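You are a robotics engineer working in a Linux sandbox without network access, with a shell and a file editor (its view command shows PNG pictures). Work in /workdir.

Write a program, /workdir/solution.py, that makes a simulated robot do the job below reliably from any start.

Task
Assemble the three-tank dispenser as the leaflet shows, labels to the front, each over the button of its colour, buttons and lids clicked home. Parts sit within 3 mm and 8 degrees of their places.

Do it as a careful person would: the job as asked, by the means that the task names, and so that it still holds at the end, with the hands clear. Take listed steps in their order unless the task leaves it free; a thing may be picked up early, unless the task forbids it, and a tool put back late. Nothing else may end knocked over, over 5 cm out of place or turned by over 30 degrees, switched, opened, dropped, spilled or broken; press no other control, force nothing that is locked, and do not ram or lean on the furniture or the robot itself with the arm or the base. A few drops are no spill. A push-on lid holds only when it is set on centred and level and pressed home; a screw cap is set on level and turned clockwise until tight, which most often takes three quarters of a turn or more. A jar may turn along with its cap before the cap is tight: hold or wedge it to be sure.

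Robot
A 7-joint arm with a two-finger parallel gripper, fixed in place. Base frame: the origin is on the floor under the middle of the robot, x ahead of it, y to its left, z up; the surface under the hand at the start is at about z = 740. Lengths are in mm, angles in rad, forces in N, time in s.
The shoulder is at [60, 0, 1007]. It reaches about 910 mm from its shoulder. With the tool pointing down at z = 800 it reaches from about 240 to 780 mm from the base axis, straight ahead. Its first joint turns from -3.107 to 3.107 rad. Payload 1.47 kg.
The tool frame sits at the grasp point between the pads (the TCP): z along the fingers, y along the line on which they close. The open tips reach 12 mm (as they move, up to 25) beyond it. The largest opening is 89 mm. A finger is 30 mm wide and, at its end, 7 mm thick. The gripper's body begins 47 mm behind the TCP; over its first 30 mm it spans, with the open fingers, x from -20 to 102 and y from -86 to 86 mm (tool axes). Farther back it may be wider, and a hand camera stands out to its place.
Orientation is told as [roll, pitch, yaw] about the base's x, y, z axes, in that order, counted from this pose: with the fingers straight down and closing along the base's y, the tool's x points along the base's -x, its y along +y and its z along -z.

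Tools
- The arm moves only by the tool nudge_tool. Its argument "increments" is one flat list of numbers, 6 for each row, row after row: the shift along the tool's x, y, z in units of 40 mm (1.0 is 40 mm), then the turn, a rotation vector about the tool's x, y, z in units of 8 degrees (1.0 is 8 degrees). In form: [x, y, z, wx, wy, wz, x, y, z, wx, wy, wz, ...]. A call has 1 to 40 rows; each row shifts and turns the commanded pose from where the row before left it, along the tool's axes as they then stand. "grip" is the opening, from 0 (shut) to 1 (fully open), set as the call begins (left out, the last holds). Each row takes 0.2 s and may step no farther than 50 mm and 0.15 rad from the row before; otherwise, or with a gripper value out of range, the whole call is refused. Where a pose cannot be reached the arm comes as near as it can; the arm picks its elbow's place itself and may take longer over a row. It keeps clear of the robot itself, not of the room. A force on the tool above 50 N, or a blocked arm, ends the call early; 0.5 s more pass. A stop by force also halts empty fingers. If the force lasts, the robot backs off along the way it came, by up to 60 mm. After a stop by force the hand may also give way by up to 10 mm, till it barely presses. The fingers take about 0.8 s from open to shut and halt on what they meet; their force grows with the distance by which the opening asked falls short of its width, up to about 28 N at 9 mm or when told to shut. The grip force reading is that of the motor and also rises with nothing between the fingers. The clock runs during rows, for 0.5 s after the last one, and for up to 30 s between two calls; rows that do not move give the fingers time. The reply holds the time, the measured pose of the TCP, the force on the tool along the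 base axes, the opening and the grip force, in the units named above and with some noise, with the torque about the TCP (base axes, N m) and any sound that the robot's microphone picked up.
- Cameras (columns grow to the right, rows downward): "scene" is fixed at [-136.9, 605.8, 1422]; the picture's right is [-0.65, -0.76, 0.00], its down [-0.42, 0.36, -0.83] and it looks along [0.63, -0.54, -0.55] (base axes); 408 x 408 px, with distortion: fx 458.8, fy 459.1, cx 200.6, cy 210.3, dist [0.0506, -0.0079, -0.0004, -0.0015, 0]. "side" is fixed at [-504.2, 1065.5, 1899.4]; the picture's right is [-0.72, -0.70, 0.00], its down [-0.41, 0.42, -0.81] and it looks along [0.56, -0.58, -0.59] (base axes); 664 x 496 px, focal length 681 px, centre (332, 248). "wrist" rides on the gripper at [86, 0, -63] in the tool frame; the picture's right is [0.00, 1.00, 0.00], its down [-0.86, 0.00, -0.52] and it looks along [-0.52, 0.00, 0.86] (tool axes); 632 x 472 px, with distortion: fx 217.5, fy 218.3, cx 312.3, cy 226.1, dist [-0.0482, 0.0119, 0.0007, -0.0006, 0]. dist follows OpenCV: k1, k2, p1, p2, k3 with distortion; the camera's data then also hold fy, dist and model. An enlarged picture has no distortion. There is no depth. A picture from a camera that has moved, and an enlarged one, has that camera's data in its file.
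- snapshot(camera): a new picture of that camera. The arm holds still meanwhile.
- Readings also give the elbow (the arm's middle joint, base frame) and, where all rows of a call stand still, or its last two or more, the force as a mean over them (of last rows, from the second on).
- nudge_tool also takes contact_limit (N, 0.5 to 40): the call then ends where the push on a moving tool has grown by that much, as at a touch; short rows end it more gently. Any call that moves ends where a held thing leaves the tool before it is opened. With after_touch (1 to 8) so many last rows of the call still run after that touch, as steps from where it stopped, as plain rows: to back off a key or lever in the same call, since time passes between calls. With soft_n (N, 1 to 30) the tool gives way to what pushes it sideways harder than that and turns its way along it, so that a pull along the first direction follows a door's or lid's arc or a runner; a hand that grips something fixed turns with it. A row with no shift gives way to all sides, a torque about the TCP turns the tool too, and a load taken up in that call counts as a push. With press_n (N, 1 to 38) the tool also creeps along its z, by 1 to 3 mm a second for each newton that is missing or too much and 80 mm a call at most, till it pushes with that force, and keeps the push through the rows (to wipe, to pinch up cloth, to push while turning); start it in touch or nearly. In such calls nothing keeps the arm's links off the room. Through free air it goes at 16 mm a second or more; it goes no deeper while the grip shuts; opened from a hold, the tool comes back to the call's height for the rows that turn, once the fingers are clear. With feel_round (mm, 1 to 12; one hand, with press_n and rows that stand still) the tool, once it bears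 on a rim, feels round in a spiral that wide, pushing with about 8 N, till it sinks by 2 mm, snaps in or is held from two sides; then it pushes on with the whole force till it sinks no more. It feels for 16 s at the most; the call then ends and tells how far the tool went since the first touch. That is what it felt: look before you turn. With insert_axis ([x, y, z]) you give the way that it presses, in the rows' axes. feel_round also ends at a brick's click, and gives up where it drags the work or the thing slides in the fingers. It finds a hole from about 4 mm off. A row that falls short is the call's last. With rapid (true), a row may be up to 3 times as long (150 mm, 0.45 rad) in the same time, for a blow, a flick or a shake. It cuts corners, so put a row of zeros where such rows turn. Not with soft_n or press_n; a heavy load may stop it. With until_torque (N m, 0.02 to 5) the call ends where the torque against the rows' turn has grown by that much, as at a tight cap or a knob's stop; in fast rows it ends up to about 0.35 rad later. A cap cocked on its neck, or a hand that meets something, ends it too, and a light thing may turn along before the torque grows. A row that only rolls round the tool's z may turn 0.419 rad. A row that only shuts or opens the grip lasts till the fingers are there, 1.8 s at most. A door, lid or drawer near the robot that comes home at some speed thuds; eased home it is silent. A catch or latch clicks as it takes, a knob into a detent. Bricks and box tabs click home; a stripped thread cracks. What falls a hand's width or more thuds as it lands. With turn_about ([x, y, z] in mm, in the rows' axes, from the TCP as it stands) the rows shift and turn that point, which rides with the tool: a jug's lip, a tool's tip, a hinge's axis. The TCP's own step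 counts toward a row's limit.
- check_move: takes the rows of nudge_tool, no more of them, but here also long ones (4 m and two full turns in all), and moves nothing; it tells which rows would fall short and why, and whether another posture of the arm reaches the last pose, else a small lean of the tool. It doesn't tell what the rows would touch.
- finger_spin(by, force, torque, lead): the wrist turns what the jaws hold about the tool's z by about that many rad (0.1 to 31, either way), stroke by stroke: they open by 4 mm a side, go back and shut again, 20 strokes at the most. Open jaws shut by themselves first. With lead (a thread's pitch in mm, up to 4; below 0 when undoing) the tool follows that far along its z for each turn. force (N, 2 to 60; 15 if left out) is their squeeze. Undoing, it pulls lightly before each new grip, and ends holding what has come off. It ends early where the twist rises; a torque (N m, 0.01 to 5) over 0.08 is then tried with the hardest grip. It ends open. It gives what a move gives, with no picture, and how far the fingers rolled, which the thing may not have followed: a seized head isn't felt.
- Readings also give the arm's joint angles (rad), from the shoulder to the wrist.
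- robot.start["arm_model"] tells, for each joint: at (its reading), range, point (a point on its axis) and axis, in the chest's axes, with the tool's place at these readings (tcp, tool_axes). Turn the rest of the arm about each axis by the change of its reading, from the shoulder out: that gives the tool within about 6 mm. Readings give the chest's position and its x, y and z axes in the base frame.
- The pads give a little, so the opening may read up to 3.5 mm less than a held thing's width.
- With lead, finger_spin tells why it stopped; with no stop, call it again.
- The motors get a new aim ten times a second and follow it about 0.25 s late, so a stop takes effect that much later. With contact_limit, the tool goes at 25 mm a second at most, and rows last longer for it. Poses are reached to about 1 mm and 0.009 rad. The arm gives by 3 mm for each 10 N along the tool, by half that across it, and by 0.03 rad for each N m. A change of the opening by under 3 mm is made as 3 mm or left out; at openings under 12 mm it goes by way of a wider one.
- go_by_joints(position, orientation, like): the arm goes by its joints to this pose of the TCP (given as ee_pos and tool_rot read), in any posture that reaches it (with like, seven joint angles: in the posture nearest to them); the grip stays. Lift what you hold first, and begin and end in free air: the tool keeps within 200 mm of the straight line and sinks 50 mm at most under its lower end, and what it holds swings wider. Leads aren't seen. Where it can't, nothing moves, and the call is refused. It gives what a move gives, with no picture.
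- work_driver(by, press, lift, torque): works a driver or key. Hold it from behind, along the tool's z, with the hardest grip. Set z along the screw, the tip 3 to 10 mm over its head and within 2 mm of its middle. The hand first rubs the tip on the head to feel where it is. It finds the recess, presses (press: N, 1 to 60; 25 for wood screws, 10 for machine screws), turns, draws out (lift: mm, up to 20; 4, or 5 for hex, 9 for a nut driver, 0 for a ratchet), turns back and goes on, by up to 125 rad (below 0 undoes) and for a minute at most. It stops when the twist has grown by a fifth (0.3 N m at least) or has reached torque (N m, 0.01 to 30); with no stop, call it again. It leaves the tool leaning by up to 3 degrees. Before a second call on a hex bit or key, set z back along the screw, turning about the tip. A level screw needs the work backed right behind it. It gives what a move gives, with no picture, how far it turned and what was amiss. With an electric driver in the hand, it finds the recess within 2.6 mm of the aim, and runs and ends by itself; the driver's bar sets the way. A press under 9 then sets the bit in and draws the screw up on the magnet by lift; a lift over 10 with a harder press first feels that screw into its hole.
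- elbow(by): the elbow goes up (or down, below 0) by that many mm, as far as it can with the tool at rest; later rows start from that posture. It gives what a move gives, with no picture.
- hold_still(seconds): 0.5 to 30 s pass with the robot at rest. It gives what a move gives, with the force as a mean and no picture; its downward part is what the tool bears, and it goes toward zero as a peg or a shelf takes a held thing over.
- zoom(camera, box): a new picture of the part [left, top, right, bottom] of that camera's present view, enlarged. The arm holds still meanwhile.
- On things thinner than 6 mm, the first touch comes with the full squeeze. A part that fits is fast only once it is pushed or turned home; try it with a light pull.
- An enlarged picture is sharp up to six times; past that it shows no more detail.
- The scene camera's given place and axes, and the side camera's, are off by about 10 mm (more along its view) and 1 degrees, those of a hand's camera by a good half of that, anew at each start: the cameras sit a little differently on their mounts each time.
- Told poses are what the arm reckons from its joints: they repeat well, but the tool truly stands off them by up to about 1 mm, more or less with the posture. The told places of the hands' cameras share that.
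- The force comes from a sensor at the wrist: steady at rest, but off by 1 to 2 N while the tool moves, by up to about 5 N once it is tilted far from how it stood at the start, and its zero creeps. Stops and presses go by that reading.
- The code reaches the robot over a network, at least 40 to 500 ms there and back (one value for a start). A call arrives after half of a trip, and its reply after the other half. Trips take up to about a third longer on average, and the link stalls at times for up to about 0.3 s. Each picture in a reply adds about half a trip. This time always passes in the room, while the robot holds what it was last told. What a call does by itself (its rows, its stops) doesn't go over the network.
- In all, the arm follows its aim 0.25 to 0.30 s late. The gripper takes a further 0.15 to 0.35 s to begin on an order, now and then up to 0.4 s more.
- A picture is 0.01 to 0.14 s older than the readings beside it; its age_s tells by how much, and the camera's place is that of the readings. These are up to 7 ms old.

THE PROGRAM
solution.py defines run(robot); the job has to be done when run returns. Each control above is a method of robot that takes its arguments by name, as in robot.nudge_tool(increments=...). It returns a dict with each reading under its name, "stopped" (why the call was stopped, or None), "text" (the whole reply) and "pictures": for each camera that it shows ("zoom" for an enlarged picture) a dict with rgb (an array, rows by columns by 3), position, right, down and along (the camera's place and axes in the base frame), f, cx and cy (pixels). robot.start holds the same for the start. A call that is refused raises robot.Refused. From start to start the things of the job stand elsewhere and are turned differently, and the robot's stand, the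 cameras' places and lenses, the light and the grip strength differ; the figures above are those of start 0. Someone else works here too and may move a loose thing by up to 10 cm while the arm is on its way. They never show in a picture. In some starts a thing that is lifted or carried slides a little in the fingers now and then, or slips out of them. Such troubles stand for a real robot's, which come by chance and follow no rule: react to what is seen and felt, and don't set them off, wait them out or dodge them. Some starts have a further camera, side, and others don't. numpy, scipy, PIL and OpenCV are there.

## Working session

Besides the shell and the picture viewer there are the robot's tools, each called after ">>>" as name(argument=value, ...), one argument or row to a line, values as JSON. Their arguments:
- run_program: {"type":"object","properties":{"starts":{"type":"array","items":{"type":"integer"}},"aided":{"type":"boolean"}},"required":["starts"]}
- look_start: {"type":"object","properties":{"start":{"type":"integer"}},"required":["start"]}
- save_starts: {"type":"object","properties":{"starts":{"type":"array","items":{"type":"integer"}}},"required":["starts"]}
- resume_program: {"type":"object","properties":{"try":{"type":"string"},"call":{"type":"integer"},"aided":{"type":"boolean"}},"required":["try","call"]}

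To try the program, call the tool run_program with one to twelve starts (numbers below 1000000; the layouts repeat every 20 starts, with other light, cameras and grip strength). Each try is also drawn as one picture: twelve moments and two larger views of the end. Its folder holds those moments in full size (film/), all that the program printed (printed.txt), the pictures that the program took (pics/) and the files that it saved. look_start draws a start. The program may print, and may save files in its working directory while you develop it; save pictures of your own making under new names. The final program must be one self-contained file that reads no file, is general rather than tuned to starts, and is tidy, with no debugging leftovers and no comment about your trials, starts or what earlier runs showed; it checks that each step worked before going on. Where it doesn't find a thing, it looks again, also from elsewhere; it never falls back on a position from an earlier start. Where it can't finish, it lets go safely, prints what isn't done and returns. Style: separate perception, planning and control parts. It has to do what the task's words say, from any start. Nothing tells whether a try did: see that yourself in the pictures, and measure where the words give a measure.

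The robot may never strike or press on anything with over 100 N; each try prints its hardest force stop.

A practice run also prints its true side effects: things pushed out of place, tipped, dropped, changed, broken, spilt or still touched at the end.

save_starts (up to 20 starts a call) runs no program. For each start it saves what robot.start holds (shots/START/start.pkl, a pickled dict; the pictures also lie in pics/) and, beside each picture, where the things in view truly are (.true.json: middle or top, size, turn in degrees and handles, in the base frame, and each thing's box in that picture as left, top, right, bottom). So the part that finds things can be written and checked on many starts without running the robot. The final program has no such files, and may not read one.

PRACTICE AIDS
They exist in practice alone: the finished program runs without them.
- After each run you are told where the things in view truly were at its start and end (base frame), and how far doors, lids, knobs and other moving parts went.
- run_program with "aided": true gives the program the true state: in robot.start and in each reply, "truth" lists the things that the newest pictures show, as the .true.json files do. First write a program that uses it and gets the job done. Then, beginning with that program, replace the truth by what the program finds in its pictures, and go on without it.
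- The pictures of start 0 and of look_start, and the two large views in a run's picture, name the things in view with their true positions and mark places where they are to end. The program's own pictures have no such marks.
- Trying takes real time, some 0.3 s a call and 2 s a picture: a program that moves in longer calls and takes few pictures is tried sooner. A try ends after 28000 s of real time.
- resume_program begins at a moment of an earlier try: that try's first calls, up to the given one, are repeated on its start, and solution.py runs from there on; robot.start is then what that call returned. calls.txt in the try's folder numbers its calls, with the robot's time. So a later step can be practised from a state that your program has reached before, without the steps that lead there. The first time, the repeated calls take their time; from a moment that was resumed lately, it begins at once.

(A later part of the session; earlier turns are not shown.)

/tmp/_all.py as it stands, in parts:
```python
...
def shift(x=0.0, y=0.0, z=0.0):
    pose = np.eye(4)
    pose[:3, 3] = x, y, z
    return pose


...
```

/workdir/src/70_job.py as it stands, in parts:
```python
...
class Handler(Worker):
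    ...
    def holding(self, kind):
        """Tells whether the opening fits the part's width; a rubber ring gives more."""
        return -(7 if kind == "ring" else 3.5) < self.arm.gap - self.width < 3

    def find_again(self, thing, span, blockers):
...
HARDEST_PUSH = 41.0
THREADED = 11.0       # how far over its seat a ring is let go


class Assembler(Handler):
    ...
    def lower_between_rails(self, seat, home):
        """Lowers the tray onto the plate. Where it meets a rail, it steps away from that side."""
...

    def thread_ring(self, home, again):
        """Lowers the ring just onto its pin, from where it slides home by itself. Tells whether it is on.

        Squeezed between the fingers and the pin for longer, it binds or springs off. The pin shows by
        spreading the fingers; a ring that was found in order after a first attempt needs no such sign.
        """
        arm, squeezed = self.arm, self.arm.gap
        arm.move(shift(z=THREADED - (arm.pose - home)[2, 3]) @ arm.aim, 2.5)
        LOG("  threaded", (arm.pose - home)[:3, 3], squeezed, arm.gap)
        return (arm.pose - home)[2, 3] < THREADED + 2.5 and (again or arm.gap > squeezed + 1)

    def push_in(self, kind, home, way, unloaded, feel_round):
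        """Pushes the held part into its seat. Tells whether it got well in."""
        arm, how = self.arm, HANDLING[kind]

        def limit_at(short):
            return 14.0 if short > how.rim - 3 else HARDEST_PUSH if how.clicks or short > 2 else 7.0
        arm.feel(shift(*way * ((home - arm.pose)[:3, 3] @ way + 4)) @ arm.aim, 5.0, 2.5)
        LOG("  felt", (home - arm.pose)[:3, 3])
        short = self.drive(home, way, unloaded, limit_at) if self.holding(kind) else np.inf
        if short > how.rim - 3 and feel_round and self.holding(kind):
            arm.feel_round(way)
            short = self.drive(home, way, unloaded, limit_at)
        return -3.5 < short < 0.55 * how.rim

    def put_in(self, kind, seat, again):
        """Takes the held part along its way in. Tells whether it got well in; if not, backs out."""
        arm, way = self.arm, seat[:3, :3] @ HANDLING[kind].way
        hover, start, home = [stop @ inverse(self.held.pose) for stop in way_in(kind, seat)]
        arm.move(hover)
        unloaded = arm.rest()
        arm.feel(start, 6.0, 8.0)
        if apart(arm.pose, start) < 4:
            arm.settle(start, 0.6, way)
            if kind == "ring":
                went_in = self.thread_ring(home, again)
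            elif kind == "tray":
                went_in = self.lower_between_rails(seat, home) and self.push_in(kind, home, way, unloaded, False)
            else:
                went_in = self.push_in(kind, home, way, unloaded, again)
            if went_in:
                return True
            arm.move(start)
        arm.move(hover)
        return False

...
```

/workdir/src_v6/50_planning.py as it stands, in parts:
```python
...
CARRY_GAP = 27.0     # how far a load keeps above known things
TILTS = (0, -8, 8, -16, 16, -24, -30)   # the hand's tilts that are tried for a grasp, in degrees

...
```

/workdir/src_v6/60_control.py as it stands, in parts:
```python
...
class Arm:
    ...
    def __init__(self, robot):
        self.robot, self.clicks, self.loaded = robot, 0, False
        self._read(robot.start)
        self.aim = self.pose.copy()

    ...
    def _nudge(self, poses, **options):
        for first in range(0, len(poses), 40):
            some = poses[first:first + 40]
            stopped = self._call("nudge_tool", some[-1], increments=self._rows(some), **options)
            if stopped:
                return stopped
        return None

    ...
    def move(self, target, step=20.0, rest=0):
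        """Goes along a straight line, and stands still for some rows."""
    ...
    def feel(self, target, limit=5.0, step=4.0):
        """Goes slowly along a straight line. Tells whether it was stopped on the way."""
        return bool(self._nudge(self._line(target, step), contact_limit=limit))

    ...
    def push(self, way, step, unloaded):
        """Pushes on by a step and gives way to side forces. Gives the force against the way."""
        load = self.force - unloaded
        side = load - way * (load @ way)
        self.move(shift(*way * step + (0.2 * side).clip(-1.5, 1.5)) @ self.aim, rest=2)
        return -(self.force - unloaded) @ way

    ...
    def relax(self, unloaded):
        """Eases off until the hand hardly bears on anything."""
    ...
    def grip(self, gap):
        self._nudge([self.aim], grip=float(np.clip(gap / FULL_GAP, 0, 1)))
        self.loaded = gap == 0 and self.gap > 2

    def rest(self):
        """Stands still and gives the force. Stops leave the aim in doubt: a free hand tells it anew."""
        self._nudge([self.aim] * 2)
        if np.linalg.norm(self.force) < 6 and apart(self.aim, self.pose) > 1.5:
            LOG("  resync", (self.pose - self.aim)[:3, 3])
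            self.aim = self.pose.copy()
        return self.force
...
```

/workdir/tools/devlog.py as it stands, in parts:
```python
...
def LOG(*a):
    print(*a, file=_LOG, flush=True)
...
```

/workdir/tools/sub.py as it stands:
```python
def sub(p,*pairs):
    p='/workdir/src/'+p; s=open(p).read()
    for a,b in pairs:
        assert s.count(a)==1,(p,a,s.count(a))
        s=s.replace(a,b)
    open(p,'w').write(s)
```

```bash
cd /workdir; cat src/00_head.py; cat src/20_shapes.py; sed -n 1,140p src/50_planning.py; cat tools/resume.py tools/build.sh tools/final.py tools/sub.py; cat /tmp/exp.py
```

```text
"""Assembles the three-tank dispenser: tray, buttons, valves, seal rings, tanks and lids.

The wrist camera surveys the table, and the known shapes of the housing, the leaflet and the parts
are fitted to the edges in its pictures. Each part is then gripped, measured in the fingers, guided
in by touch and looked at in its seat. A step that goes wrong is tried again after a new survey.

Parts of this file: geometry and shapes, perception, planning, control, and the job itself.
Lengths are in mm, angles in rad, forces in N. Poses are 4 x 4 matrices in the base frame.
"""
import contextlib
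import copy
import functools
import itertools
from dataclasses import dataclass, field, replace

import cv2
import numpy as np
from scipy import ndimage
from scipy.spatial import ConvexHull
from scipy.spatial.transform import Rotation


# ======================================================================================
# Shapes of the hand, the housing and the parts
# ======================================================================================

FULL_GAP = 88.8


def finger_reach(gap):
    """How far the finger tips stand beyond the TCP at this opening."""
    return float(np.sqrt(55.0 ** 2 - (gap / 2 - 9) ** 2) - 30.0)


def mirrored(rows):
    return [(x * a, y * b, z) for x, y, z in rows for a in (-1, 1) for b in (-1, 1)]


HAND_BODY = [
    Piece(mirrored([(19, 42, -47), (22, 51, -58), (36, 26, -148), (16, 48, -140), (30, 30, -95)])),
    lathe([(40, -148), (50, -260), (50, -315)], sides=12),
    box((-9, 9), (-55, 55), (-174, -156)),
    box((-57, -30), (-17, 17), (-126, -84)),
    Piece([(x, y, z) for x, z in ((77, -84), (100, -68), (112, -86), (88, -103)) for y in (-24, 24)]),
    Piece([(x, y, z) for x, z in ((34, -133), (34, -119), (80, -88), (86, -99)) for y in (-8, 8)])]

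# The tips and pads of the fully open fingers, as the camera sees them.
FINGER_TIPS = [box((-x, x), (side * inner, side * outer), (-25, tip))
               for x, inner, outer, tip in ((15, 46.4, 52.45, 10.9), (14, 44.15, 46.4, 10.0))
               for side in (-1, 1)]


@functools.lru_cache(maxsize=None)
def _fingers(gap):
    tip, half = finger_reach(gap), gap / 2
    swing = np.arccos((half - 9) / 55.0) - deg(31.5)
    knuckle = (35 + 55 * np.cos(swing), -93 + 55 * np.sin(swing))
    pad = [(15, 0, 0), (15, 5, 0), (8, 7, 0), (8, 14, 14), (15, 0, 38), (15, 7, 38), (8, 18, 42)]
    link = [(15, half + 2, tip - 38), (9, half + 19, tip - 42), (15, 14, -55), (7, *knuckle),
            (7, knuckle[0] - 3, knuckle[1] - 9), (7, 48, -98)]
    pieces = []
    for side in (-1, 1):
        pieces += [Piece([(a * x, side * (half + y), tip - z) for x, y, z in pad for a in (-1, 1)]),
                   Piece([(a * x, side * y, z) for x, y, z in link for a in (-1, 1)])]
    return pieces


def hand_shape(gap):
    """The fingers, the gripper, its camera and the wrist, in the tool's axes."""
    return _fingers(round(min(max(gap, 0), FULL_GAP))) + HAND_BODY


# The housing's axes: on the table under the middle hole, x to the back, y to the left.
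BAY_Y = (80.0, 0.0, -80.0)
PLATE_TOP, SHELF_TOP, WALL_TOP = 5.0, 98.0, 148.0
COLLAR_FRONT, COLLAR_Z, WALL_FRONT = -36.0, 84.0, 26.5


def _housing():
    pieces = [box((-84.6, 45.4), (-140, 140), (0, PLATE_TOP)),
              box((-21.8, WALL_FRONT), (-122, 122), (70, SHELF_TOP)),
              box((-21.8, WALL_FRONT), (-122, 122), (SHELF_TOP, SHELF_TOP)),
              box((WALL_FRONT, 36), (-122, 122), (PLATE_TOP, WALL_TOP), 1.0)]
    for side in (-1, 1):
        pieces += [box((-21.8, WALL_FRONT), (side * 112.3, side * 122), (PLATE_TOP, 70)),
                   box((-49.2, WALL_FRONT), (side * 101.3, side * 112), (PLATE_TOP, 12), 0.8)]
    for y in BAY_Y:
        pieces += [lathe([(12.3, SHELF_TOP)], (0, y, 0)),
                   lathe([(12.5, COLLAR_FRONT), (12.5, -21.8)], (0, y, COLLAR_Z), 0),
                   lathe([(12.5, COLLAR_FRONT)], (0, y, COLLAR_Z), 0),
                   lathe([(8.7, COLLAR_FRONT)], (0, y, COLLAR_Z), 0)]
    return pieces


HOUSING = _housing()
WORKING_ROOM = [box((-200, 0), (-115, 115), (0, 150))]   # before the housing; nothing is set down there

# The leaflet's axes: the middle of the sheet's lower edge, x to the back. It leans on a foot.
SHEET_WIDTH, SHEET_LENGTH = 423.0, 302.5
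SHEET = shift(z=4.0) @ turn(y=deg(14.3))
SHEET_PLAN = SHEET @ shift(0, -136, 47.5)   # its picture of the dispenser from above
SHEET_CORNERS = apply(SHEET, [(0, side * SHEET_WIDTH / 2, z) for side in (-1, 1) for z in (0, SHEET_LENGTH)])
LEAFLET = [Piece(SHEET_CORNERS),
           Piece([*SHEET_CORNERS, *SHEET_CORNERS + (8, 0, 0),
                  *box((0, 108), (-SHEET_WIDTH / 2, SHEET_WIDTH / 2), (0, 5)).points], drawn=False)]

LABEL = box((-25.1, -25.1), (-20.2, 20.2), (29.5, 62.3))

# A part's axes: under its middle as it stands in the dispenser, x to the back.
SHAPES = {
    "tray": [slab(45, 100, 9, (4.3, 16), foot=4.3), box((-75, -43.5), (-7, 7), (0, 24), 2.8),
             slab(42.3, 97.3, 6.3, (16,))],
    "button": [box((-10, 10), (-13, 13), (0, 26), 4.0),
               lathe([(7, 10), (7, 20.5), (5.5, 22)], (0, 0, 13), 0)],
    "valve": [lathe([(10.3, 0), (12, 1.7), (12, 30)]), lathe([(18, 29.8), (18, 41.1), (17.3, 41.8)]),
              lathe([(6, 41.8), (6, 58.6), (4.6, 60)]), lathe([(4.6, 60)])],
    "ring": [lathe([(16, 0), (16, 8)]), lathe([(16, 8)]), lathe([(7.2, 8)])],
    "tank": [slab(25, 25, 4.6, (2.5, 90), foot=2.5), slab(25, 25, 4.6, (90,)), LABEL],
    "lid": [box((-21.2, 21.2), (-21.2, 21.2), (0, 7)), box((-25.5, 25.5), (-25.5, 25.5), (6.8, 10.9), 1.2),
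            lathe([(7.9, 10.9), (9, 21.7), (8.1, 25)]), lathe([(8.1, 25)])]}

TRAY_FLOOR = 2.7
TANK_HOLE = [lathe([(6.5, 0)])]
TANK_RIM = [slab(25, 25, 4.6, (90,)), slab(22.75, 22.75, 2.35, (90,))]

# The tray with the room that there is in it.
OPEN_TRAY = [box((-45, 45), (-100, 100), (0, TRAY_FLOOR)), SHAPES["tray"][1],
             *(box((side * 42.3, side * 45), (-100, 100), (0, 16)) for side in (-1, 1)),
             *(box((-45, 45), (side * 97.3, side * 100), (0, 16)) for side in (-1, 1))]

# The tilts about its y axis at which a part can rest (0: as it stands in the dispenser), each with
# the turn about the vertical that leaves its shape as it is (0: any turn). Both are in degrees.
RESTS = {"tray": {0: 360}, "button": {0: 360, -90: 90}, "valve": {0: 0, 78: 360}, "ring": {0: 0, 90: 180},
         "tank": {0: 90, 90: 360, 180: 90}, "lid": {0: 90, 141: 360, 180: 90}}


@functools.lru_cache(maxsize=None)
def resting(kind, tilt):
    """A part's pose at this tilt, in level axes on the surface under its middle."""
    if not tilt:
        return np.eye(4)
    pose = turn(y=deg(tilt))
    xs = apply(pose, corners_of(SHAPES[kind]))[:, 0]
    low = min(apply(pose, piece.points)[:, 2].min() - piece.radius for piece in SHAPES[kind])
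    return shift(-(xs.min() + xs.max()) / 2, 0, -low) @ pose

# ======================================================================================
# Planning: postures, clearances, grasps and routes
# ======================================================================================

ELBOW_PULL = np.array([0, 0, 0.25, 0, 1.0, 0, 0])   # how hard each joint is drawn toward its middle
FREE_AIR = 115.0     # the height over the table at which the hand clears all loose parts
OVER_FALLEN = 65.0   # the height at which a load clears parts that have fallen
CARRY_GAP = 27.0     # how far a load keeps above known things
TILTS = (0, 3, -8, 8, -16, 16, -24, -30)   # the hand's tilts that are tried for a grasp, in degrees


class Kinematics:
    """The arm's model, for telling what it reaches and which way round the hand has to turn."""

    def __init__(self, start):
        model, chest = start["arm_model"], shift(*start["chest position"])
        chest[:3, :3] = np.array(start["chest axes"]).T
        self.zero, self.limits = np.array(model["at"]), np.array(model["range"]).T
        self.points = apply(chest, model["point"])
        self.axes = np.array(model["axis"]) @ chest[:3, :3].T
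        self.axes /= np.linalg.norm(self.axes, axis=1, keepdims=True)
        self.tool = chest @ shift(*model["tcp"])
        self.tool[:3, :3] = Rotation.from_matrix(
            chest[:3, :3] @ np.array(model["tool_axes"]).T).as_matrix()
        self.shoulder = self.points[0]

    def forward(self, angles):
        """Tool poses, joint points and joint axes for rows of joint angles."""
        count = len(angles)
        vectors = (angles - self.zero)[..., None] * self.axes
        turns = Rotation.from_rotvec(vectors.reshape(-1, 3)).as_matrix().reshape(count, 7, 3, 3)
        chain, step = np.tile(np.eye(4), (2, count, 1, 1))
        points, axes = np.empty((2, count, 7, 3))
        for joint, (point, axis) in enumerate(zip(self.points, self.axes)):
            points[:, joint] = chain[:, :3, :3] @ point + chain[:, :3, 3]
            axes[:, joint] = chain[:, :3, :3] @ axis
            step[:, :3, :3], step[:, :3, 3] = turns[:, joint], point - turns[:, joint] @ point
            chain = chain @ step
        return chain @ self.tool, points, axes

    def pose_at(self, posture):
        return self.forward(posture[None])[0][0]

    def solve(self, poses, seeds, rounds=24):
        """Joint angles from these seeds for these poses, and how awkward each is (inf: no reach)."""
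        poses, angles = np.array(poses), np.array(seeds, float)
        low, high = self.limits
        for firmness in np.geomspace(30, 3e4, rounds):
            tools, points, axes = self.forward(angles)
            twisted = poses[:, :3, :3] @ tools[:, :3, :3].transpose(0, 2, 1)
            error = np.c_[(poses - tools)[:, :3, 3] / 300, Rotation.from_matrix(twisted).as_rotvec()]
            slopes = np.dstack([np.cross(axes, tools[:, None, :3, 3] - points) / 300, axes])
            strain = angles.clip(low + 0.45, high - 0.45) - angles
            matrix = firmness * slopes @ slopes.transpose(0, 2, 1)
            matrix += np.eye(7) * (0.5 + ELBOW_PULL + 12 * (strain != 0))[:, None]
            vector = firmness * slopes @ error[..., None]
            vector += (12 * strain - ELBOW_PULL * angles)[..., None]
            step = np.linalg.solve(matrix, vector)[..., 0]
            angles += step / np.maximum(np.abs(step).max(1, keepdims=True) / 0.35, 1)
        strain = np.abs(angles.clip(low + 0.45, high - 0.45) - angles)
        reached = (np.linalg.norm(error, axis=1) < 4e-3) & (strain.max(1) < 0.3) & (angles[:, 5] > -0.7)
        return angles, np.where(reached, 3 * strain.sum(1) + 0.5 * np.abs(angles[:, 4]), np.inf)

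    def bearing(self, points):
        return np.arctan2(points[..., 1] - self.shoulder[1], points[..., 0] - self.shoulder[0])

    def roll(self, poses, near=0.0):
        """About the last joint's angle with the elbow upright, wound as near as can be to a given one."""
        yaw = np.arctan2(-poses[..., 0, 1], poses[..., 1, 1])
        return near + wrap(self.bearing(poses[..., :3, 3]) - yaw + np.pi - near)

    def postures(self, poses):
        """For each pose two elbow-up postures, with the last joint wound either way, and their costs."""
        poses = np.array(poses)
        bearing, roll = self.bearing(poses[:, :3, 3]), self.roll(poses)
        seeds = np.tile([0, 0, 0, 1.3, 0, 1.3, 0], (2, len(poses), 1))
        seeds[..., 6] = roll, roll - 2 * np.pi * np.sign(roll)
        swivel = 2 * (seeds[..., 6] - seeds[..., 6].clip(-2.6, 2.6)).clip(-0.5, 0.5)
        seeds[..., 0], seeds[..., 2], seeds[..., 4] = bearing - swivel, swivel, 0.6 * swivel
        angles, cost = self.solve(np.concatenate([poses, poses]), seeds.reshape(-1, 7))
        return angles.reshape(2, -1, 7), cost.reshape(2, -1)

    def costs(self, poses):
        """How awkward each pose is at best; inf where it is out of reach."""
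        return self.postures(poses)[1].min(0)

    def plain_postures(self, bearing, now):
        """Postures with the upper arm and the tool upright, high over the table."""
        return [np.array([bearing + aside, 0, 0, bend, 0, np.pi - bend, np.clip(now[6], -1.6, 1.6)])
                for bend in (1.85, 1.5) for aside in (0.35, 0.6, 0.0, 0.85)]


@functools.lru_cache(maxsize=None)
def skin(piece, spacing=7.0):
    """Points spread over a solid piece's surface."""
    points = [piece.points]
    for corners in piece.points[ConvexHull(piece.points).simplices]:
        count = int(np.linalg.norm(corners - np.roll(corners, 1, 0), axis=1).max() / spacing) + 1
        parts = [(i, j, count - i - j) for i in range(count + 1) for j in range(count + 1 - i)]
        points.append(np.array(parts) @ corners / count)
    points = np.concatenate(points)
    points = points[np.unique((points / spacing * 1.5).round(), axis=0, return_index=True)[1]]
    return points + piece.radius * np.sign(points - piece.points.mean(0))


def shape_points(shape):
    return np.concatenate([skin(piece) for piece in shape if piece.solid])


def hand_points(gap, held=None):
    """Points on the hand and on what it holds (a shape and its pose), in the tool's axes."""
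    points = [skin(piece, 12.0 if piece in HAND_BODY else 6.0) for piece in hand_shape(gap)]
    return np.concatenate(points + ([apply(held[1], shape_points(held[0]))] if held else []))


class Obstacles:
    """Placed shapes, ready for distance checks."""

    def __init__(self, placed):
        self.pieces = []
        for shape, pose in placed:
            for piece in shape:
                if piece.solid:
                    corners = apply(pose, piece.points)
                    self.pieces.append((piece.planes @ inverse(pose), corners.min(0) - piece.radius,
                                        corners.max(0) + piece.radius))

    def clearance(self, points, least=30.0):
        """The least distance of the points from the shapes, up to a limit."""
        low, high = points.min(0), points.max(0)
        for planes, near, far in self.pieces:
            if least > 0 and (near - least < high).all() and (far + least > low).all():
                close = points[((points > near - least) & (points < far + least)).all(1)]
                if len(close):
                    least = min(least, (close @ planes[:, :3].T + planes[:, 3]).max(1).min())
        return least

    def along(self, poses, points, least=30.0, step=20.0):
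        """The same for points that are carried along straight lines through the poses."""
        least = self.clearance(apply(poses[-1], points), least)
"""resume.py RUN STATE_N [stop after n more steps]: writes /tmp/res.py, an extra that takes the job up from a saved state"""
import sys,pickle,glob
r,n=sys.argv[1],int(sys.argv[2]); more=int(sys.argv[3]) if len(sys.argv)>3 else 99
f=[f for f in sorted(glob.glob(r+'/state*.pkl')) if int(f[-8:-4])<=n][-1]
open('/tmp/res.py','w').write(f'''
_STATE = _pickle.loads({open(f,'rb').read()!r})
def run(robot):
    import traceback
    d = _STATE; spy = Spy(robot); shot = robot.snapshot(camera="wrist")
    spy.start = {{**d["start"], **robot.start, "pictures": shot["pictures"]}}
    for k in ("arm_model", "chest position", "chest axes"): spy.start[k] = d["start"][k]
    job = Assembler.__new__(Assembler)
    global find_table
    ft = find_table; find_table = lambda *a: Table(*d["table"])
    job.__init__(spy); find_table = ft
    rig, s = job.camera.rig, job.scene
    rig.place, rig.mount, rig._readings = d["rig"]
    s.housing, s.leaflet, s.wood = d["housing"], d["leaflet"], d["wood"]
    s.loose, s.fitted = [Thing(*t) for t in d["loose"]], {{k: Thing(*t) for k, t in d["fitted"].items()}}
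    job.bay_hues, job.done, job.stale = d["hues"], d["done"], True
    LOG_CAL(job)
    for step in [x for x in STEPS if x not in job.done][{more}:]: job.failures[step] = 99
    try: job.work()
    except Exception: LOG("CRASH", traceback.format_exc())
    print(len(job.done), "done"); LOG("END")
''')
#!/bin/bash
# build.sh [extra files appended]
cd /workdir; cat src/[0-9]*.py "$@" > solution.py
import glob,re,sys
s=''.join(open(f).read() for f in sorted(glob.glob('/workdir/src/[0-9]*.py')))
out=[l for l in s.split('\n') if not re.match(r'\s*(LOG|LOG_CAL|LOG_STATE)\(|\s*thing\.notes =|\s*DEBUG',l)]
s=re.sub(r'\n{4,}','\n\n\n','\n'.join(out)).rstrip('\n')+'\n'
assert not re.search(r'LOG|SHOW|DEBUG|\.notes',s)
compile(s,'solution.py','exec')
open(sys.argv[1] if len(sys.argv)>1 else '/workdir/solution.py','w').write(s)
def sub(p,*pairs):
    p='/workdir/src/'+p; s=open(p).read()
    for a,b in pairs:
        assert s.count(a)==1,(p,a,s.count(a))
        s=s.replace(a,b)
    open(p,'w').write(s)
import numpy as np, cv2
from scipy.spatial.transform import Rotation
def run(robot):
    ims = []
    def show(o, tag):
        z = robot.zoom(camera="wrist", box=[252, 215, 378, 310]); ims.append(cv2.resize(z["pictures"]["zoom"]["rgb"][..., ::-1], (400, 300)))
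        print(tag, o["t"], o["ee_pos"], o.get("mean force", o["force"]), o["finger_gap"], o["grip_force"], (o["stopped"] or "")[:40],
              [(t["centre"], t["tilt"]) for t in z["truth"] if t["name"] in ("seal ring", "valve") and abs(t["centre"][1] + 55) < 20])
    o = robot.start; show(o, "start")
    R = Rotation.from_euler("xyz", o["tool_rot"]).as_matrix() @ np.diag([-1, 1, -1])
    down = R.T @ [0, 0, -1]
    row = lambda mm: list(down * mm / 40) + [0, 0, 0]
    PLAN
    while len(ims) % 4: ims.append(ims[0] * 0)
    cv2.imwrite("m.png", np.vstack([np.hstack(ims[i:i + 4]) for i in range(0, len(ims), 4)]))
```

```bash
cd /workdir; grep -n "HANDLING = " -B25 -A45 src/*.py | cut -d: -f2- | cut -d- -f2- | head -130; cat tools/devlog.py
```

```text
292-    return [viewpoint(place + out * (radius / reach - 1), 455, heading(table.axes) + np.pi, deg(31))
293-            for radius in np.linspace(max(reach, 410), 520, 4)]
294-
295-
296-@dataclass(frozen=True)

298-    """How a kind of part is held and put in. Places are in the part's or the housing's axes."""
 float     # between the pads
 float      # height of the lowest finger corner over the part's base
 tuple    # x and z of the point at which the pads bear
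 tuple      # the hand's possible turns about the part, in degrees
 tuple      # x and z of the part's place in the housing
 tuple     # x and z from the seat: two free stops on the way in
 float       # how far before the seat a part that misses is stopped
 tuple     # the opening, and x and z of the finger tips, for pressing it home
 tuple    # the width, and x and z of the pads, for taking it when it has fallen over
 bool = False
309-
310-    @property

312-        """The direction in which the part goes home at last."""
313-        return np.array([1.0, 0.0, 0.0]) if self.entry[-1][0] else -UP
314-
315-
316-ANY_YAW = tuple(range(-165, 181, 15))
317:HANDLING = {
65, 13), yaws=(0, 180), seat=(-19.6, PLATE_TOP),
319-                     entry=((-100, 13), (-5, 12)), rim=7, press=(0, -90, 8), across=()),
7, 13), yaws=(0, 180), seat=(-46, 71),
321-                       entry=((-24, 0), (-17, 0)), rim=12, press=(0, -25, 4), across=(26, 0, 13),
322-                       clicks=True),
 Handling(width=12, tips=43, middle=(0, 51), yaws=ANY_YAW, seat=(0, 68),
324-                      entry=((0, 50), (0, 35)), rim=30, press=(0, 0, 60), across=(36, 0, 36)),
 Handling(width=32, tips=1, middle=(0, 4), yaws=ANY_YAW, seat=(0, 110),
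326-                     entry=((0, 33), (0, 23)), rim=18, press=(17, 0, 8), across=(32, 0, 4)),
90, 180), seat=(0, 118),
328-                     entry=((0, 37), (0, 15)), rim=10, press=(39, 0, 90), across=(50, 0, 65)),
 Handling(width=17.5, tips=12, middle=(0, 19), yaws=ANY_YAW, seat=(0, 201),
330-                    entry=((0, 22), (0, 12)), rim=7, press=(0, 0, 25), across=(51, 0, 9), clicks=True)}
331-BUTTON_LENGTHWISE = replace(HANDLING["button"], width=32, middle=(6, 13), yaws=(90, -90))
332-
333-

335-    x, z = HANDLING[kind].seat
336-    return housing @ shift(x, BAY_Y[bay], z)
337-
338-

 hovering, just before the seat, and home."""
341-    return [seat @ shift(x, 0, z) for x, z in HANDLING[kind].entry] + [seat]
342-
343-

345-    """The hand's pose in a part's axes; aside is how far the pads' middle is off the part's."""
346-    x, z = how.middle
347-    pose = hand_pose((x, 0, z), yaw, tilt) @ shift(aside)
348-    sink = (pose[2, 3] - how.tips - 15 * abs(np.sin(tilt))) / np.cos(tilt)
349-    return pose @ shift(z=sink - finger_reach(how.width))
350-
351-

353-    """The usual hand on a part. A tilted hand takes a low part with its lower corner."""
354-    return hand_at(HANDLING[kind], yaw, tilt, np.clip(tilt / deg(16), -1, 1) * 6 * (kind in ("ring", "lid")))
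355-
356-

358-    """How far the hand stays over the plane z = 0. Its body counts as lower than it is."""
359-    points = hand_points(width + 14)
 9 * (points[:, 2] < -25)).min()
361-
362-


# ---- development only ----
import pickle as _pickle, time as _time
np.set_printoptions(precision=2, suppress=True, linewidth=200)
_LOG = open("log.txt", "w")
def LOG(*a):
    print(*a, file=_LOG, flush=True)
_PLAIN = ('stopped','text','t','ee_pos','tool_rot','force','moment','finger_gap','grip_force','joint angles','elbow',"joints allow a turn about the tool's z of",'chest position','chest axes','truth','pictures','mean force')
_JOB = []; DROPS = None
class Spy:
    def __init__(s, robot):
        s.r = robot; s.start = robot.start; s.Refused = robot.Refused; s.n = 0; s.drops = 0; s.truth = {}; s.note(robot.start)
    def note(s, o):
        if 'truth' in o: s.seen = o['truth']
    def near(s, o):
        if not o.get('truth') or 'tool' not in vars(s): return ''
        t = min([t for t in o['truth'] if 'centre' in t], key=lambda t: np.linalg.norm(np.array(t['centre']) - s.tool[:3, 3]))
        return f"T {t['name']} {t['centre']} rel {apply(inverse(s.tool), t['centre']).round(1).tolist()} yaw {t['yaw']} tilt {t['tilt']}"
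    def nudge_tool(s, **k):
        rows = len(k['increments']) // 6
        job = _JOB[0] if _JOB else None
        if DROPS and job and job.held and set(k) == {'increments'} and rows >= 6 and s.drops < DROPS[1]:
            if 'rng' not in vars(s): s.rng = np.random.default_rng(int(abs(sum(s.start['ee_pos'])) * 10) + DROPS[2])
            if s.rng.random() < DROPS[0].get(job.held.kind, 0):
                n = int(s.rng.integers(2, rows + 1)); s.drops += 1; call = s.__getattr__('nudge_tool')
                LOG('INJECT drop', job.held.kind, n, 'of', rows)
                o = call(increments=k['increments'][:6 * n])
                if not o['stopped']:
                    call(increments=[0.0] * 18, grip=min((o['finger_gap'] + 22) / 88.8, 1)); call(increments=[0.0] * 6, grip=0.0)
                    o = call(increments=[0.0] * 6); o['stopped'] = 'injected: the held thing left the tool'
                return o
        return s.__getattr__('nudge_tool')(**k)
    def __getattr__(s, name):
        def call(**k):
            s.n += 1
            show = {a: (np.round(np.reshape(b, (-1, 6)).sum(0) * [40, 40, 40, 8, 8, 8], 1).tolist() + [len(b) // 6] if a == 'increments' else np.round(b, 2).tolist() if not isinstance(b, str) else b) for a, b in k.items()}
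            try:
                o = getattr(s.r, name)(**k)
            except s.r.Refused as e:
                LOG(f'#{s.n} REFUSED', name, show, e); s.n -= 1; raise
            s.note(o)
            if name in ('snapshot', 'zoom'):
                LOG(f'#{s.n}', name, show.get('box', ''), s.near(o), list(o) if s.n < 6 else '')
                p = list(o['pictures'].values())[0]
                _pickle.dump({'pictures': {'p': {**p, 'rgb': cv2.imencode('.png', p['rgb'])[1]}}, 'truth': o.get('truth'), 'gap': getattr(s, 'gap', 88.8), 'tool': getattr(s, 'tool', None)}, open(f'p{s.n:04d}.pkl', 'wb'))
            elif 'ee_pos' in o:
                s.gap = o['finger_gap']; s.tool = shift(*o['ee_pos']); s.tool[:3, :3] = Rotation.from_euler('xyz', o['tool_rot']).as_matrix(); s.tool = s.tool @ FINGERS_DOWN
                LOG(f'#{s.n}', name[:5], *[f'{a[:5]}={b}' for a, b in show.items()], '->', o['t'], o['ee_pos'], np.round(np.degrees(o['tool_rot']), 1).tolist(), 'F', o.get('mean force', o['force']), 'M', o['moment'], 'gap', o['finger_gap'], o['grip_force'],
                    *(['J', np.round(o['joint angles'], 2).tolist()]), (o['stopped'] or '')[:70], *[f'{a}:{o[a]}' for a in o if a not in _PLAIN and not a.startswith('stopped')])
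            return o
        return call
def SHOW(p): return untwist(p) * [1, 1, 1, 57.3, 57.3, 57.3]
def LOG_CAL(job):
    _JOB[:] = [job]
    _pickle.dump(((job.camera.rig.place, job.camera.rig.mount), job.scene.housing, job.scene.leaflet, job.bay_hues), open("cal.pkl", "wb"))
    LOG("CAL", SHOW(job.camera.rig.mount), job.camera.rig.place[:3, 3], job.scene.housing[:3, 3], np.degrees(heading(job.scene.housing)), np.degrees(job.bay_hues or 0))
def LOG_STATE(job):
    s = job.scene; T = lambda t: t and (t.kind, t.pose, t.hue, t.tilt)
    _pickle.dump(dict(rig=(job.camera.rig.place, job.camera.rig.mount, job.camera.rig._readings), table=(s.table.axes, s.table.low, s.table.high), housing=s.housing, leaflet=s.leaflet, wood=s.wood,
        loose=[T(t) for t in s.loose], fitted={k: T(t) for k, t in s.fitted.items()}, held=T(job.held), hues=job.bay_hues, done=job.done, angles=job.arm.angles, aim=job.arm.aim, gap=job.arm.gap,
        start={k: v for k, v in job.arm.robot.start.items() if k not in ("pictures", "truth")}), open(f"state{job.arm.robot.n:04d}.pkl", "wb"))
_run = run
def run(robot):
    import traceback
    t0 = _time.time()
    try: _run(Spy(robot))
    except Exception:
        LOG("CRASH", traceback.format_exc()); print("CRASH", traceback.format_exc()[-300:])
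    LOG("END real", round(_time.time() - t0), "cpu", round(_time.process_time()))
```

```bash
cd /workdir; cat > /tmp/e.py <<'EOF'
exec(open('/workdir/tools/sub.py').read())
sub('60_control.py',
('''        self.robot, self.clicks, self.loaded = robot, 0, False
''','''        self.robot, self.clicks, self.loaded, self.asked_gap = robot, 0, False, FULL_GAP
'''),
('''        self._nudge([self.aim], grip=float(np.clip(gap / FULL_GAP, 0, 1)))
        self.loaded = gap == 0 and self.gap > 2
''','''        self._nudge([self.aim], grip=float(np.clip(gap / FULL_GAP, 0, 1)))
        self.asked_gap, self.loaded = gap, gap == 0 and self.gap > 2

    def ease_grip(self, widest):
        """Goes from the full squeeze to a light one, without letting go."""
        if self.asked_gap == 0:
            self.grip(min(self.gap - 2.5, widest))
            self.loaded = True
'''))
sub('70_job.py',
('''        return -(7 if kind == "ring" else 3.5) < self.arm.gap - self.width < 3
''','''        gap = self.arm.gap
        return -(7 if kind == "ring" else 3.5) < gap - self.width < 3 and gap > self.arm.asked_gap + 1.5
'''),
('''THREADED = 11.0       # how far over its seat a ring is let go
''','''THREADED = 4.0        # how far over its seat a ring is let go
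'''),
('''    def thread_ring(self, home, again):
        """Lowers the ring just onto its pin, from where it slides home by itself. Tells whether it is on.

        Squeezed between the fingers and the pin for longer, it binds or springs off. The pin shows by
        spreading the fingers; a ring that was found in order after a first attempt needs no such sign.
        """
        arm, squeezed = self.arm, self.arm.gap
        arm.move(shift(z=THREADED - (arm.pose - home)[2, 3]) @ arm.aim, 2.5)
        LOG("  threaded", (arm.pose - home)[:3, 3], squeezed, arm.gap)
        return (arm.pose - home)[2, 3] < THREADED + 2.5 and (again or arm.gap > squeezed + 1)
''','''    def thread_ring(self, home, unloaded):
        """Lowers the ring down its pin, from where it slides home by itself. Tells whether it is on.

        The grip is eased first: squeezed hard between the fingers and the pin, a ring can spring off.
        """
        arm = self.arm

        def short():
            return (arm.pose - home)[2, 3]
        arm.ease_grip(self.width - 5.5)
        LOG("  eased", arm.asked_gap, arm.gap)
        if not self.holding("ring"):
            return False
        arm.feel(shift(z=THREADED - short()) @ arm.aim, 8.0, 2.5)
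        LOG("  felt", (arm.pose - home)[:3, 3], arm.gap, arm.force - unloaded)
        for _ in range(5):
            if short() < THREADED + 4 or not self.holding("ring") or arm.push(-UP, 2.5, unloaded) > 14:
                break
        arm.relax(unloaded)
        LOG("  threaded", (arm.pose - home)[:3, 3], arm.gap)
        return short() < 13
'''),
('''                went_in = self.thread_ring(home, again)
            elif kind == "tray":
                went_in = self.lower_between_rails(seat, home) and self.push_in(kind, home, way, unloaded, False)
''','''                went_in = self.thread_ring(home, unloaded)
            elif kind == "tray":
                went_in = self.lower_between_rails(seat, home) and self.push_in(kind, home, way, unloaded)
'''),
('''    def push_in(self, kind, home, way, unloaded, feel_round):''','''    def push_in(self, kind, home, way, unloaded, feel_round=False):'''))
sub('50_planning.py',('TILTS = (0, 3, -8,','TILTS = (0, -8,'))
EOF
python3 /tmp/e.py; python3 tools/resume.py runs/033_start42 288 3; tools/build.sh tools/devlog.py /tmp/res.py; grep -n "=====" runs/033_start42/log.txt | head -20; ls runs/033_start42/state*
```

```text
46:===== tray 1
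110:===== button 0
157:===== button 1
196:===== button 2
234:===== valve 0
270:===== valve 1
305:===== valve 2
339:===== ring 0
374:===== ring 0
469:===== ring 1
507:===== ring 1
586:===== ring 1
759:===== ring 2
788:===== tray 1
1145:===== tray 1
1379:===== tray 1
1617:===== tray 1
1851:===== tray 1
2085:===== tray 1
2319:===== tray 1
runs/033_start42/state0055.pkl
runs/033_start42/state0107.pkl
runs/033_start42/state0147.pkl
runs/033_start42/state0177.pkl
runs/033_start42/state0207.pkl
runs/033_start42/state0235.pkl
runs/033_start42/state0262.pkl
runs/033_start42/state0288.pkl
runs/033_start42/state0314.pkl
runs/033_start42/state0316.pkl
runs/033_start42/state0402.pkl
runs/033_start42/state0430.pkl
runs/033_start42/state0432.pkl
runs/033_start42/state0504.pkl
runs/033_start42/state0506.pkl
runs/033_start42/state0691.pkl
runs/033_start42/state0712.pkl
runs/033_start42/state0714.pkl
runs/033_start42/state1044.pkl
runs/033_start42/state1046.pkl
runs/033_start42/state1236.pkl
runs/033_start42/state1238.pkl
runs/033_start42/state1432.pkl
runs/033_start42/state1434.pkl
runs/033_start42/state1624.pkl
runs/033_start42/state1626.pkl
runs/033_start42/state1816.pkl
runs/033_start42/state1818.pkl
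runs/033_start42/state2007.pkl
runs/033_start42/state2009.pkl
runs/033_start42/state2199.pkl
runs/033_start42/state2201.pkl
runs/033_start42/state2392.pkl
runs/033_start42/state2394.pkl
runs/033_start42/state2395.pkl
runs/033_start42/state2396.pkl
runs/033_start42/state2397.pkl
runs/033_start42/state2398.pkl
runs/033_start42/state2399.pkl
runs/033_start42/state2400.pkl
runs/033_start42/state2401.pkl
runs/033_start42/state2436.pkl
runs/033_start42/state2468.pkl
runs/033_start42/state2502.pkl
runs/033_start42/state2531.pkl
runs/033_start42/state2724.pkl
runs/033_start42/state2726.pkl
runs/033_start42/state2915.pkl
runs/033_start42/state2917.pkl
runs/033_start42/state3107.pkl
runs/033_start42/state3109.pkl
runs/033_start42/state3112.pkl
runs/033_start42/state3115.pkl
runs/033_start42/state3118.pkl
runs/033_start42/state3119.pkl
runs/033_start42/state3120.pkl
runs/033_start42/state3121.pkl
runs/033_start42/state3124.pkl
```

>>> resume_program(
  try="033_start42",
  call=288,
  aided=true,
)

```text
start 42: the program ran to its end; ended at 629 s after 126 calls; force stops 0; side effects: none; picture: runs/043_start42/film.png
truly, at the start (base frame, mm): drip tray middle [307.0, 252.0, 752.0], turned -59.0 degrees; valve middle [315.0, -27.0, 770.0], turned 100.0 degrees; seal ring middle [577.0, -86.0, 744.0], turned 58.0 degrees; green label tank middle [584.0, 242.0, 785.0], turned -65.0 degrees; valve middle [570.0, -169.0, 770.0], turned -135.0 degrees; seal ring middle [588.0, 92.0, 744.0], turned -34.0 degrees; yellow label tank middle [500.0, 160.0, 785.0], turned -101.0 degrees; valve middle [442.0, -432.0, 770.0], turned 145.0 degrees; seal ring middle [562.0, 28.0, 744.0], turned 58.0 degrees; pink label tank middle [519.0, 337.0, 785.0], turned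 105.0 degrees; green push button middle [252.0, -317.0, 753.0], turned -89.0 degrees; tank lid middle [345.0, -246.0, 752.0], turned -162.0 degrees; yellow push button middle [242.0, -372.0, 753.0], turned -103.0 degrees; tank lid middle [431.0, -336.0, 752.0], turned -80.0 degrees; pink push button middle [311.0, -310.0, 753.0], turned -94.0 degrees; tank lid middle [337.0, -374.0, 752.0], turned -76.0 degrees
truly, at the end (base frame, mm): drip tray middle [416.0, -55.0, 757.0], turned -90.0 degrees; valve middle [450.0, 25.0, 838.0], turned -112.0 degrees; seal ring middle [450.0, -55.0, 854.0], turned -22.0 degrees; green label tank middle [584.0, 242.0, 785.0], turned -65.0 degrees; valve middle [449.0, -135.0, 838.0], turned 180.0 degrees; seal ring middle [449.0, -135.0, 854.0], turned -77.0 degrees; yellow label tank middle [500.0, 160.0, 785.0], turned -101.0 degrees; valve middle [450.0, -55.0, 838.0], turned 159.0 degrees; seal ring middle [450.0, 24.0, 854.0], turned 117.0 degrees; pink label tank middle [519.0, 337.0, 785.0], turned 105.0 degrees; green push button middle [410.0, 25.0, 824.0], turned -90.0 degrees; tank lid middle [345.0, -246.0, 752.0], turned -162.0 degrees; yellow push button middle [410.0, -55.0, 824.0], turned -90.0 degrees; tank lid middle [431.0, -336.0, 752.0], turned -80.0 degrees; pink push button middle [410.0, -135.0, 824.0], turned -90.0 degrees; tank lid middle [337.0, -374.0, 752.0], turned -76.0 degrees
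10 done
```

```bash
cd /workdir; awk '/===== ring 1/,/===== ring 2/' runs/043_start42/log.txt | cut -c1-250 | sed 's/J \[.*\]//' | tail -32; grep -E "eased|felt|threaded|TROUBLE|placed" runs/043_start42/log.txt
```

```text
#75 nudge incre=[9.4, 0.0, 67.0, 0.0, 0.0, -0.0, 9] conta=6.0 -> 565.8 [576.9, -86.1, 812.2] [0.2, -8.0, 59.8] F [-0.3, 0.0, 0.4] M [-0.01, -0.04, 0.02] gap 46.0 0.0  
#76 zoom [258, 176, 369, 259] T seal ring [577.0, -86.0, 744.0] rel [9.4, -0.3, 67.6] yaw 58.0 tilt 0 
  seen (0.97, 1.0, -1.08, 0.01) [-0.07  0.51  0.    0.   -0.   -0.  ]
#77 nudge incre=[0.1, 0.5, -0.0, -0.0, -0.0, 0.0, 1] -> 566.9 [576.8, -86.2, 812.2] [0.2, -8.0, 59.8] F [-0.2, 0.1, 0.5] M [-0.02, -0.04, 0.02] gap 46.0 0.1  
#78 nudge incre=[6.3, -0.0, 44.6, -0.0, -0.0, 0.0, 6] conta=6.0 -> 569.4 [576.5, -85.5, 767.2] [0.2, -8.0, 59.9] F [0.0, -0.1, 0.5] M [0.0, 0.01, 0.02] gap 46.0 0.1  
#79 nudge incre=[0.4, -0.5, -0.2, 0.1, 0.0, -0.0, 1] -> 570.2 [577.2, -86.7, 767.6] [0.2, -8.0, 59.8] F [-0.1, 0.0, 0.3] M [0.0, -0.01, 0.02] gap 46.0 0.0  
#80 zoom [264, 227, 369, 306] T seal ring [577.0, -86.0, 744.0] rel [2.8, 0.4, 23.4] yaw 58.0 tilt 0 
  seen (0.95, 1.0, -1.4, 0.01) [-0.28 -0.16 -0.   -0.   -0.    0.  ]
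#81 nudge incre=[0.0, 0.0, 0.0, 0.0, 0.0, 0.0, 1] grip=0.0 -> 572.2 [577.2, -86.6, 767.8] [0.2, -8.0, 59.8] F [-0.22, 0.02, 0.51] M [0.0, 0.0, 0.01] gap 28.8 27.4  
#82 zoom [259, 223, 374, 309] T seal ring [577.0, -86.0, 744.0] rel [2.9, 0.4, 23.6] yaw 58.0 tilt 0 
  gripped 0.74 217 [ 0.8   0.17 -0.4  -0.23 -0.04 -0.32]
#84 nudge incre=[64.1, 80.1, -153.6, 7.9, -0.0, 59.0, 23] -> 578.4 [448.9, -55.1, 910.5] [0.3, -7.9, 0.3] F [0.3, 0.1, 0.7] M [-0.01, 0.03, 0.01] gap 28.8 28.1  
#85 zoom [233, 189, 399, 313] T seal ring [449.0, -55.0, 886.0] rel [3.3, -0.0, 24.3] yaw -2.0 tilt 0 
  hold 0.79 151 [ 0.62 -0.22 -0.83 -0.03 -0.27  0.  ] | slid 0.77 151 [ 3.27 -0.2  -2.83 -0.01 -1.89 -0.01] 
  seat 0.61 336 [ 0.26 -0.05 -0.19  0.    0.   -0.02]
#86 nudge incre=[0.1, 0.2, -0.7, -0.0, 0.3, 0.0, 1] -> 579.7 [448.6, -55.0, 911.5] [0.4, -8.0, 0.3] F [-0.5, -0.2, -0.4] M [0.02, -0.08, 0.02] gap 28.8 27.6  
#87 nudge incre=[0.0, 0.0, 0.0, 0.0, 0.0, 0.0, 2] -> 580.8 [448.5, -55.0, 911.4] [0.4, -8.0, 0.3] F [-0.55, -0.15, -0.23] M [0.01, -0.08, 0.02] gap 28.8 28.0  
#88 nudge incre=[1.3, -0.0, 9.9, 0.0, 0.0, -0.0, 2] conta=6.0 -> 581.8 [448.9, -55.1, 901.3] [0.2, -7.6, 0.3] F [-0.1, 0.0, 0.6] M [-0.01, 0.0, 0.02] gap 28.8 27.7  
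#89 nudge incre=[0.1, -0.4, -0.1, -0.0, -0.0, 0.0, 1] -> 582.7 [448.8, -55.1, 901.4] [0.2, -7.6, 0.3] F [-0.3, -0.2, 0.5] M [0.01, -0.02, 0.03] gap 28.8 28.2  
#90 nudge incre=[0.0, -0.4, -0.0, -0.0, -0.0, 0.0, 1] -> 583.5 [448.8, -55.1, 901.4] [0.2, -7.6, 0.3] F [-0.3, 0.0, 0.6] M [0.0, -0.04, 0.03] gap 28.8 27.9  
#91 nudge incre=[0.0, -0.4, -0.0, -0.0, -0.0, 0.0, 1] -> 584.4 [448.0, -56.3, 901.4] [0.2, -7.6, 0.3] F [0.1, -0.1, 0.6] M [0.01, 0.03, 0.02] gap 28.8 28.3  
#92 nudge incre=[0.0, 0.0, 0.0, 0.0, 0.0, 0.0, 1] grip=0.3 -> 585.9 [448.2, -56.2, 901.4] [0.4, -8.1, 0.3] F [0.12, -0.14, 0.45] M [0.0, 0.06, 0.03] gap 30.0 13.3  
  eased 26.3 30.0
#93 nudge incre=[2.6, -0.1, 18.8, 0.0, 0.0, 0.0, 8] conta=8.0 -> 588.1 [448.4, -56.0, 882.7] [0.4, -8.1, 0.3] F [0.2, 0.0, 0.3] M [0.01, 0.04, 0.02] gap 31.9 17.6  
  felt [-0.37 -0.22  4.26] 31.9 [0.75 0.15 0.53]
  threaded [-0.37 -0.22  4.26] 31.9
#94 nudge incre=[0.0, 0.0, 0.0, 0.0, 0.0, 0.0, 1] grip=0.46 -> 589.4 [448.4, -56.1, 882.6] [0.4, -8.1, 0.3] F [0.03, 0.05, 0.32] M [-0.01, 0.0, 0.01] gap 40.7 0.0  
#96 nudge incre=[14.6, 1.9, -72.1, 0.3, -0.2, 0.3, 4] -> 591.0 [424.0, -55.0, 952.5] [0.1, -7.9, -0.2] F [-0.2, 0.1, 0.0] M [-0.03, -0.02, 0.01] gap 40.7 0.0  
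#97 zoom [258, 179, 369, 262] T seal ring [450.0, -55.0, 854.0] rel [-12.2, -0.1, 101.1] yaw -22.0 tilt 0 
  seat 0.73 303 [ 0.08  0.21 -0.52  0.    0.   -0.18]
  placed ring (0.56, 1.0, -0.59, 0.02) 203 [-0.33  0.09 -0.17  0.03  1.03 -0.08] True
===== ring 2
  eased 26.3 30.0
  felt [-0.2   0.13  4.49] 31.5 [ 0.72 -0.06  0.78]
  threaded [-0.2   0.13  4.49] 31.5
  placed ring (0.76, 1.0, -0.67, 0.02) 233 [-0.07 -0.3   0.55  0.06  0.    0.16] True
  eased 26.3 30.0
  felt [-0.37 -0.22  4.26] 31.9 [0.75 0.15 0.53]
  threaded [-0.37 -0.22  4.26] 31.9
  placed ring (0.56, 1.0, -0.59, 0.02) 203 [-0.33  0.09 -0.17  0.03  1.03 -0.08] True
  eased 25.4 29.6
  felt [0.1  0.05 3.61] 31.3 [ 0.23 -0.31  0.34]
  threaded [0.1  0.05 3.61] 31.3
  placed ring (0.58, 1.0, -0.63, 0.02) 213 [-0.49 -0.25 -0.99 -0.47  2.02 -0.11] True
```

```bash
cd /workdir; rm -rf src_v7; cp -r src src_v7; python3 tools/final.py; cp solution.py /tmp/final.py; cp solution.py /tmp/final_v2.py; python3 /tmp/u.py; awk 'length>110{print FILENAME": "FNR": "length}' solution.py; wc solution.py; python3 -m pyflakes solution.py 2>&1 | head
```

```text
unused def run
undefined set()
unused attrs set()
  2570  14956 125442 solution.py
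python3.13: No module named pyflakes
```

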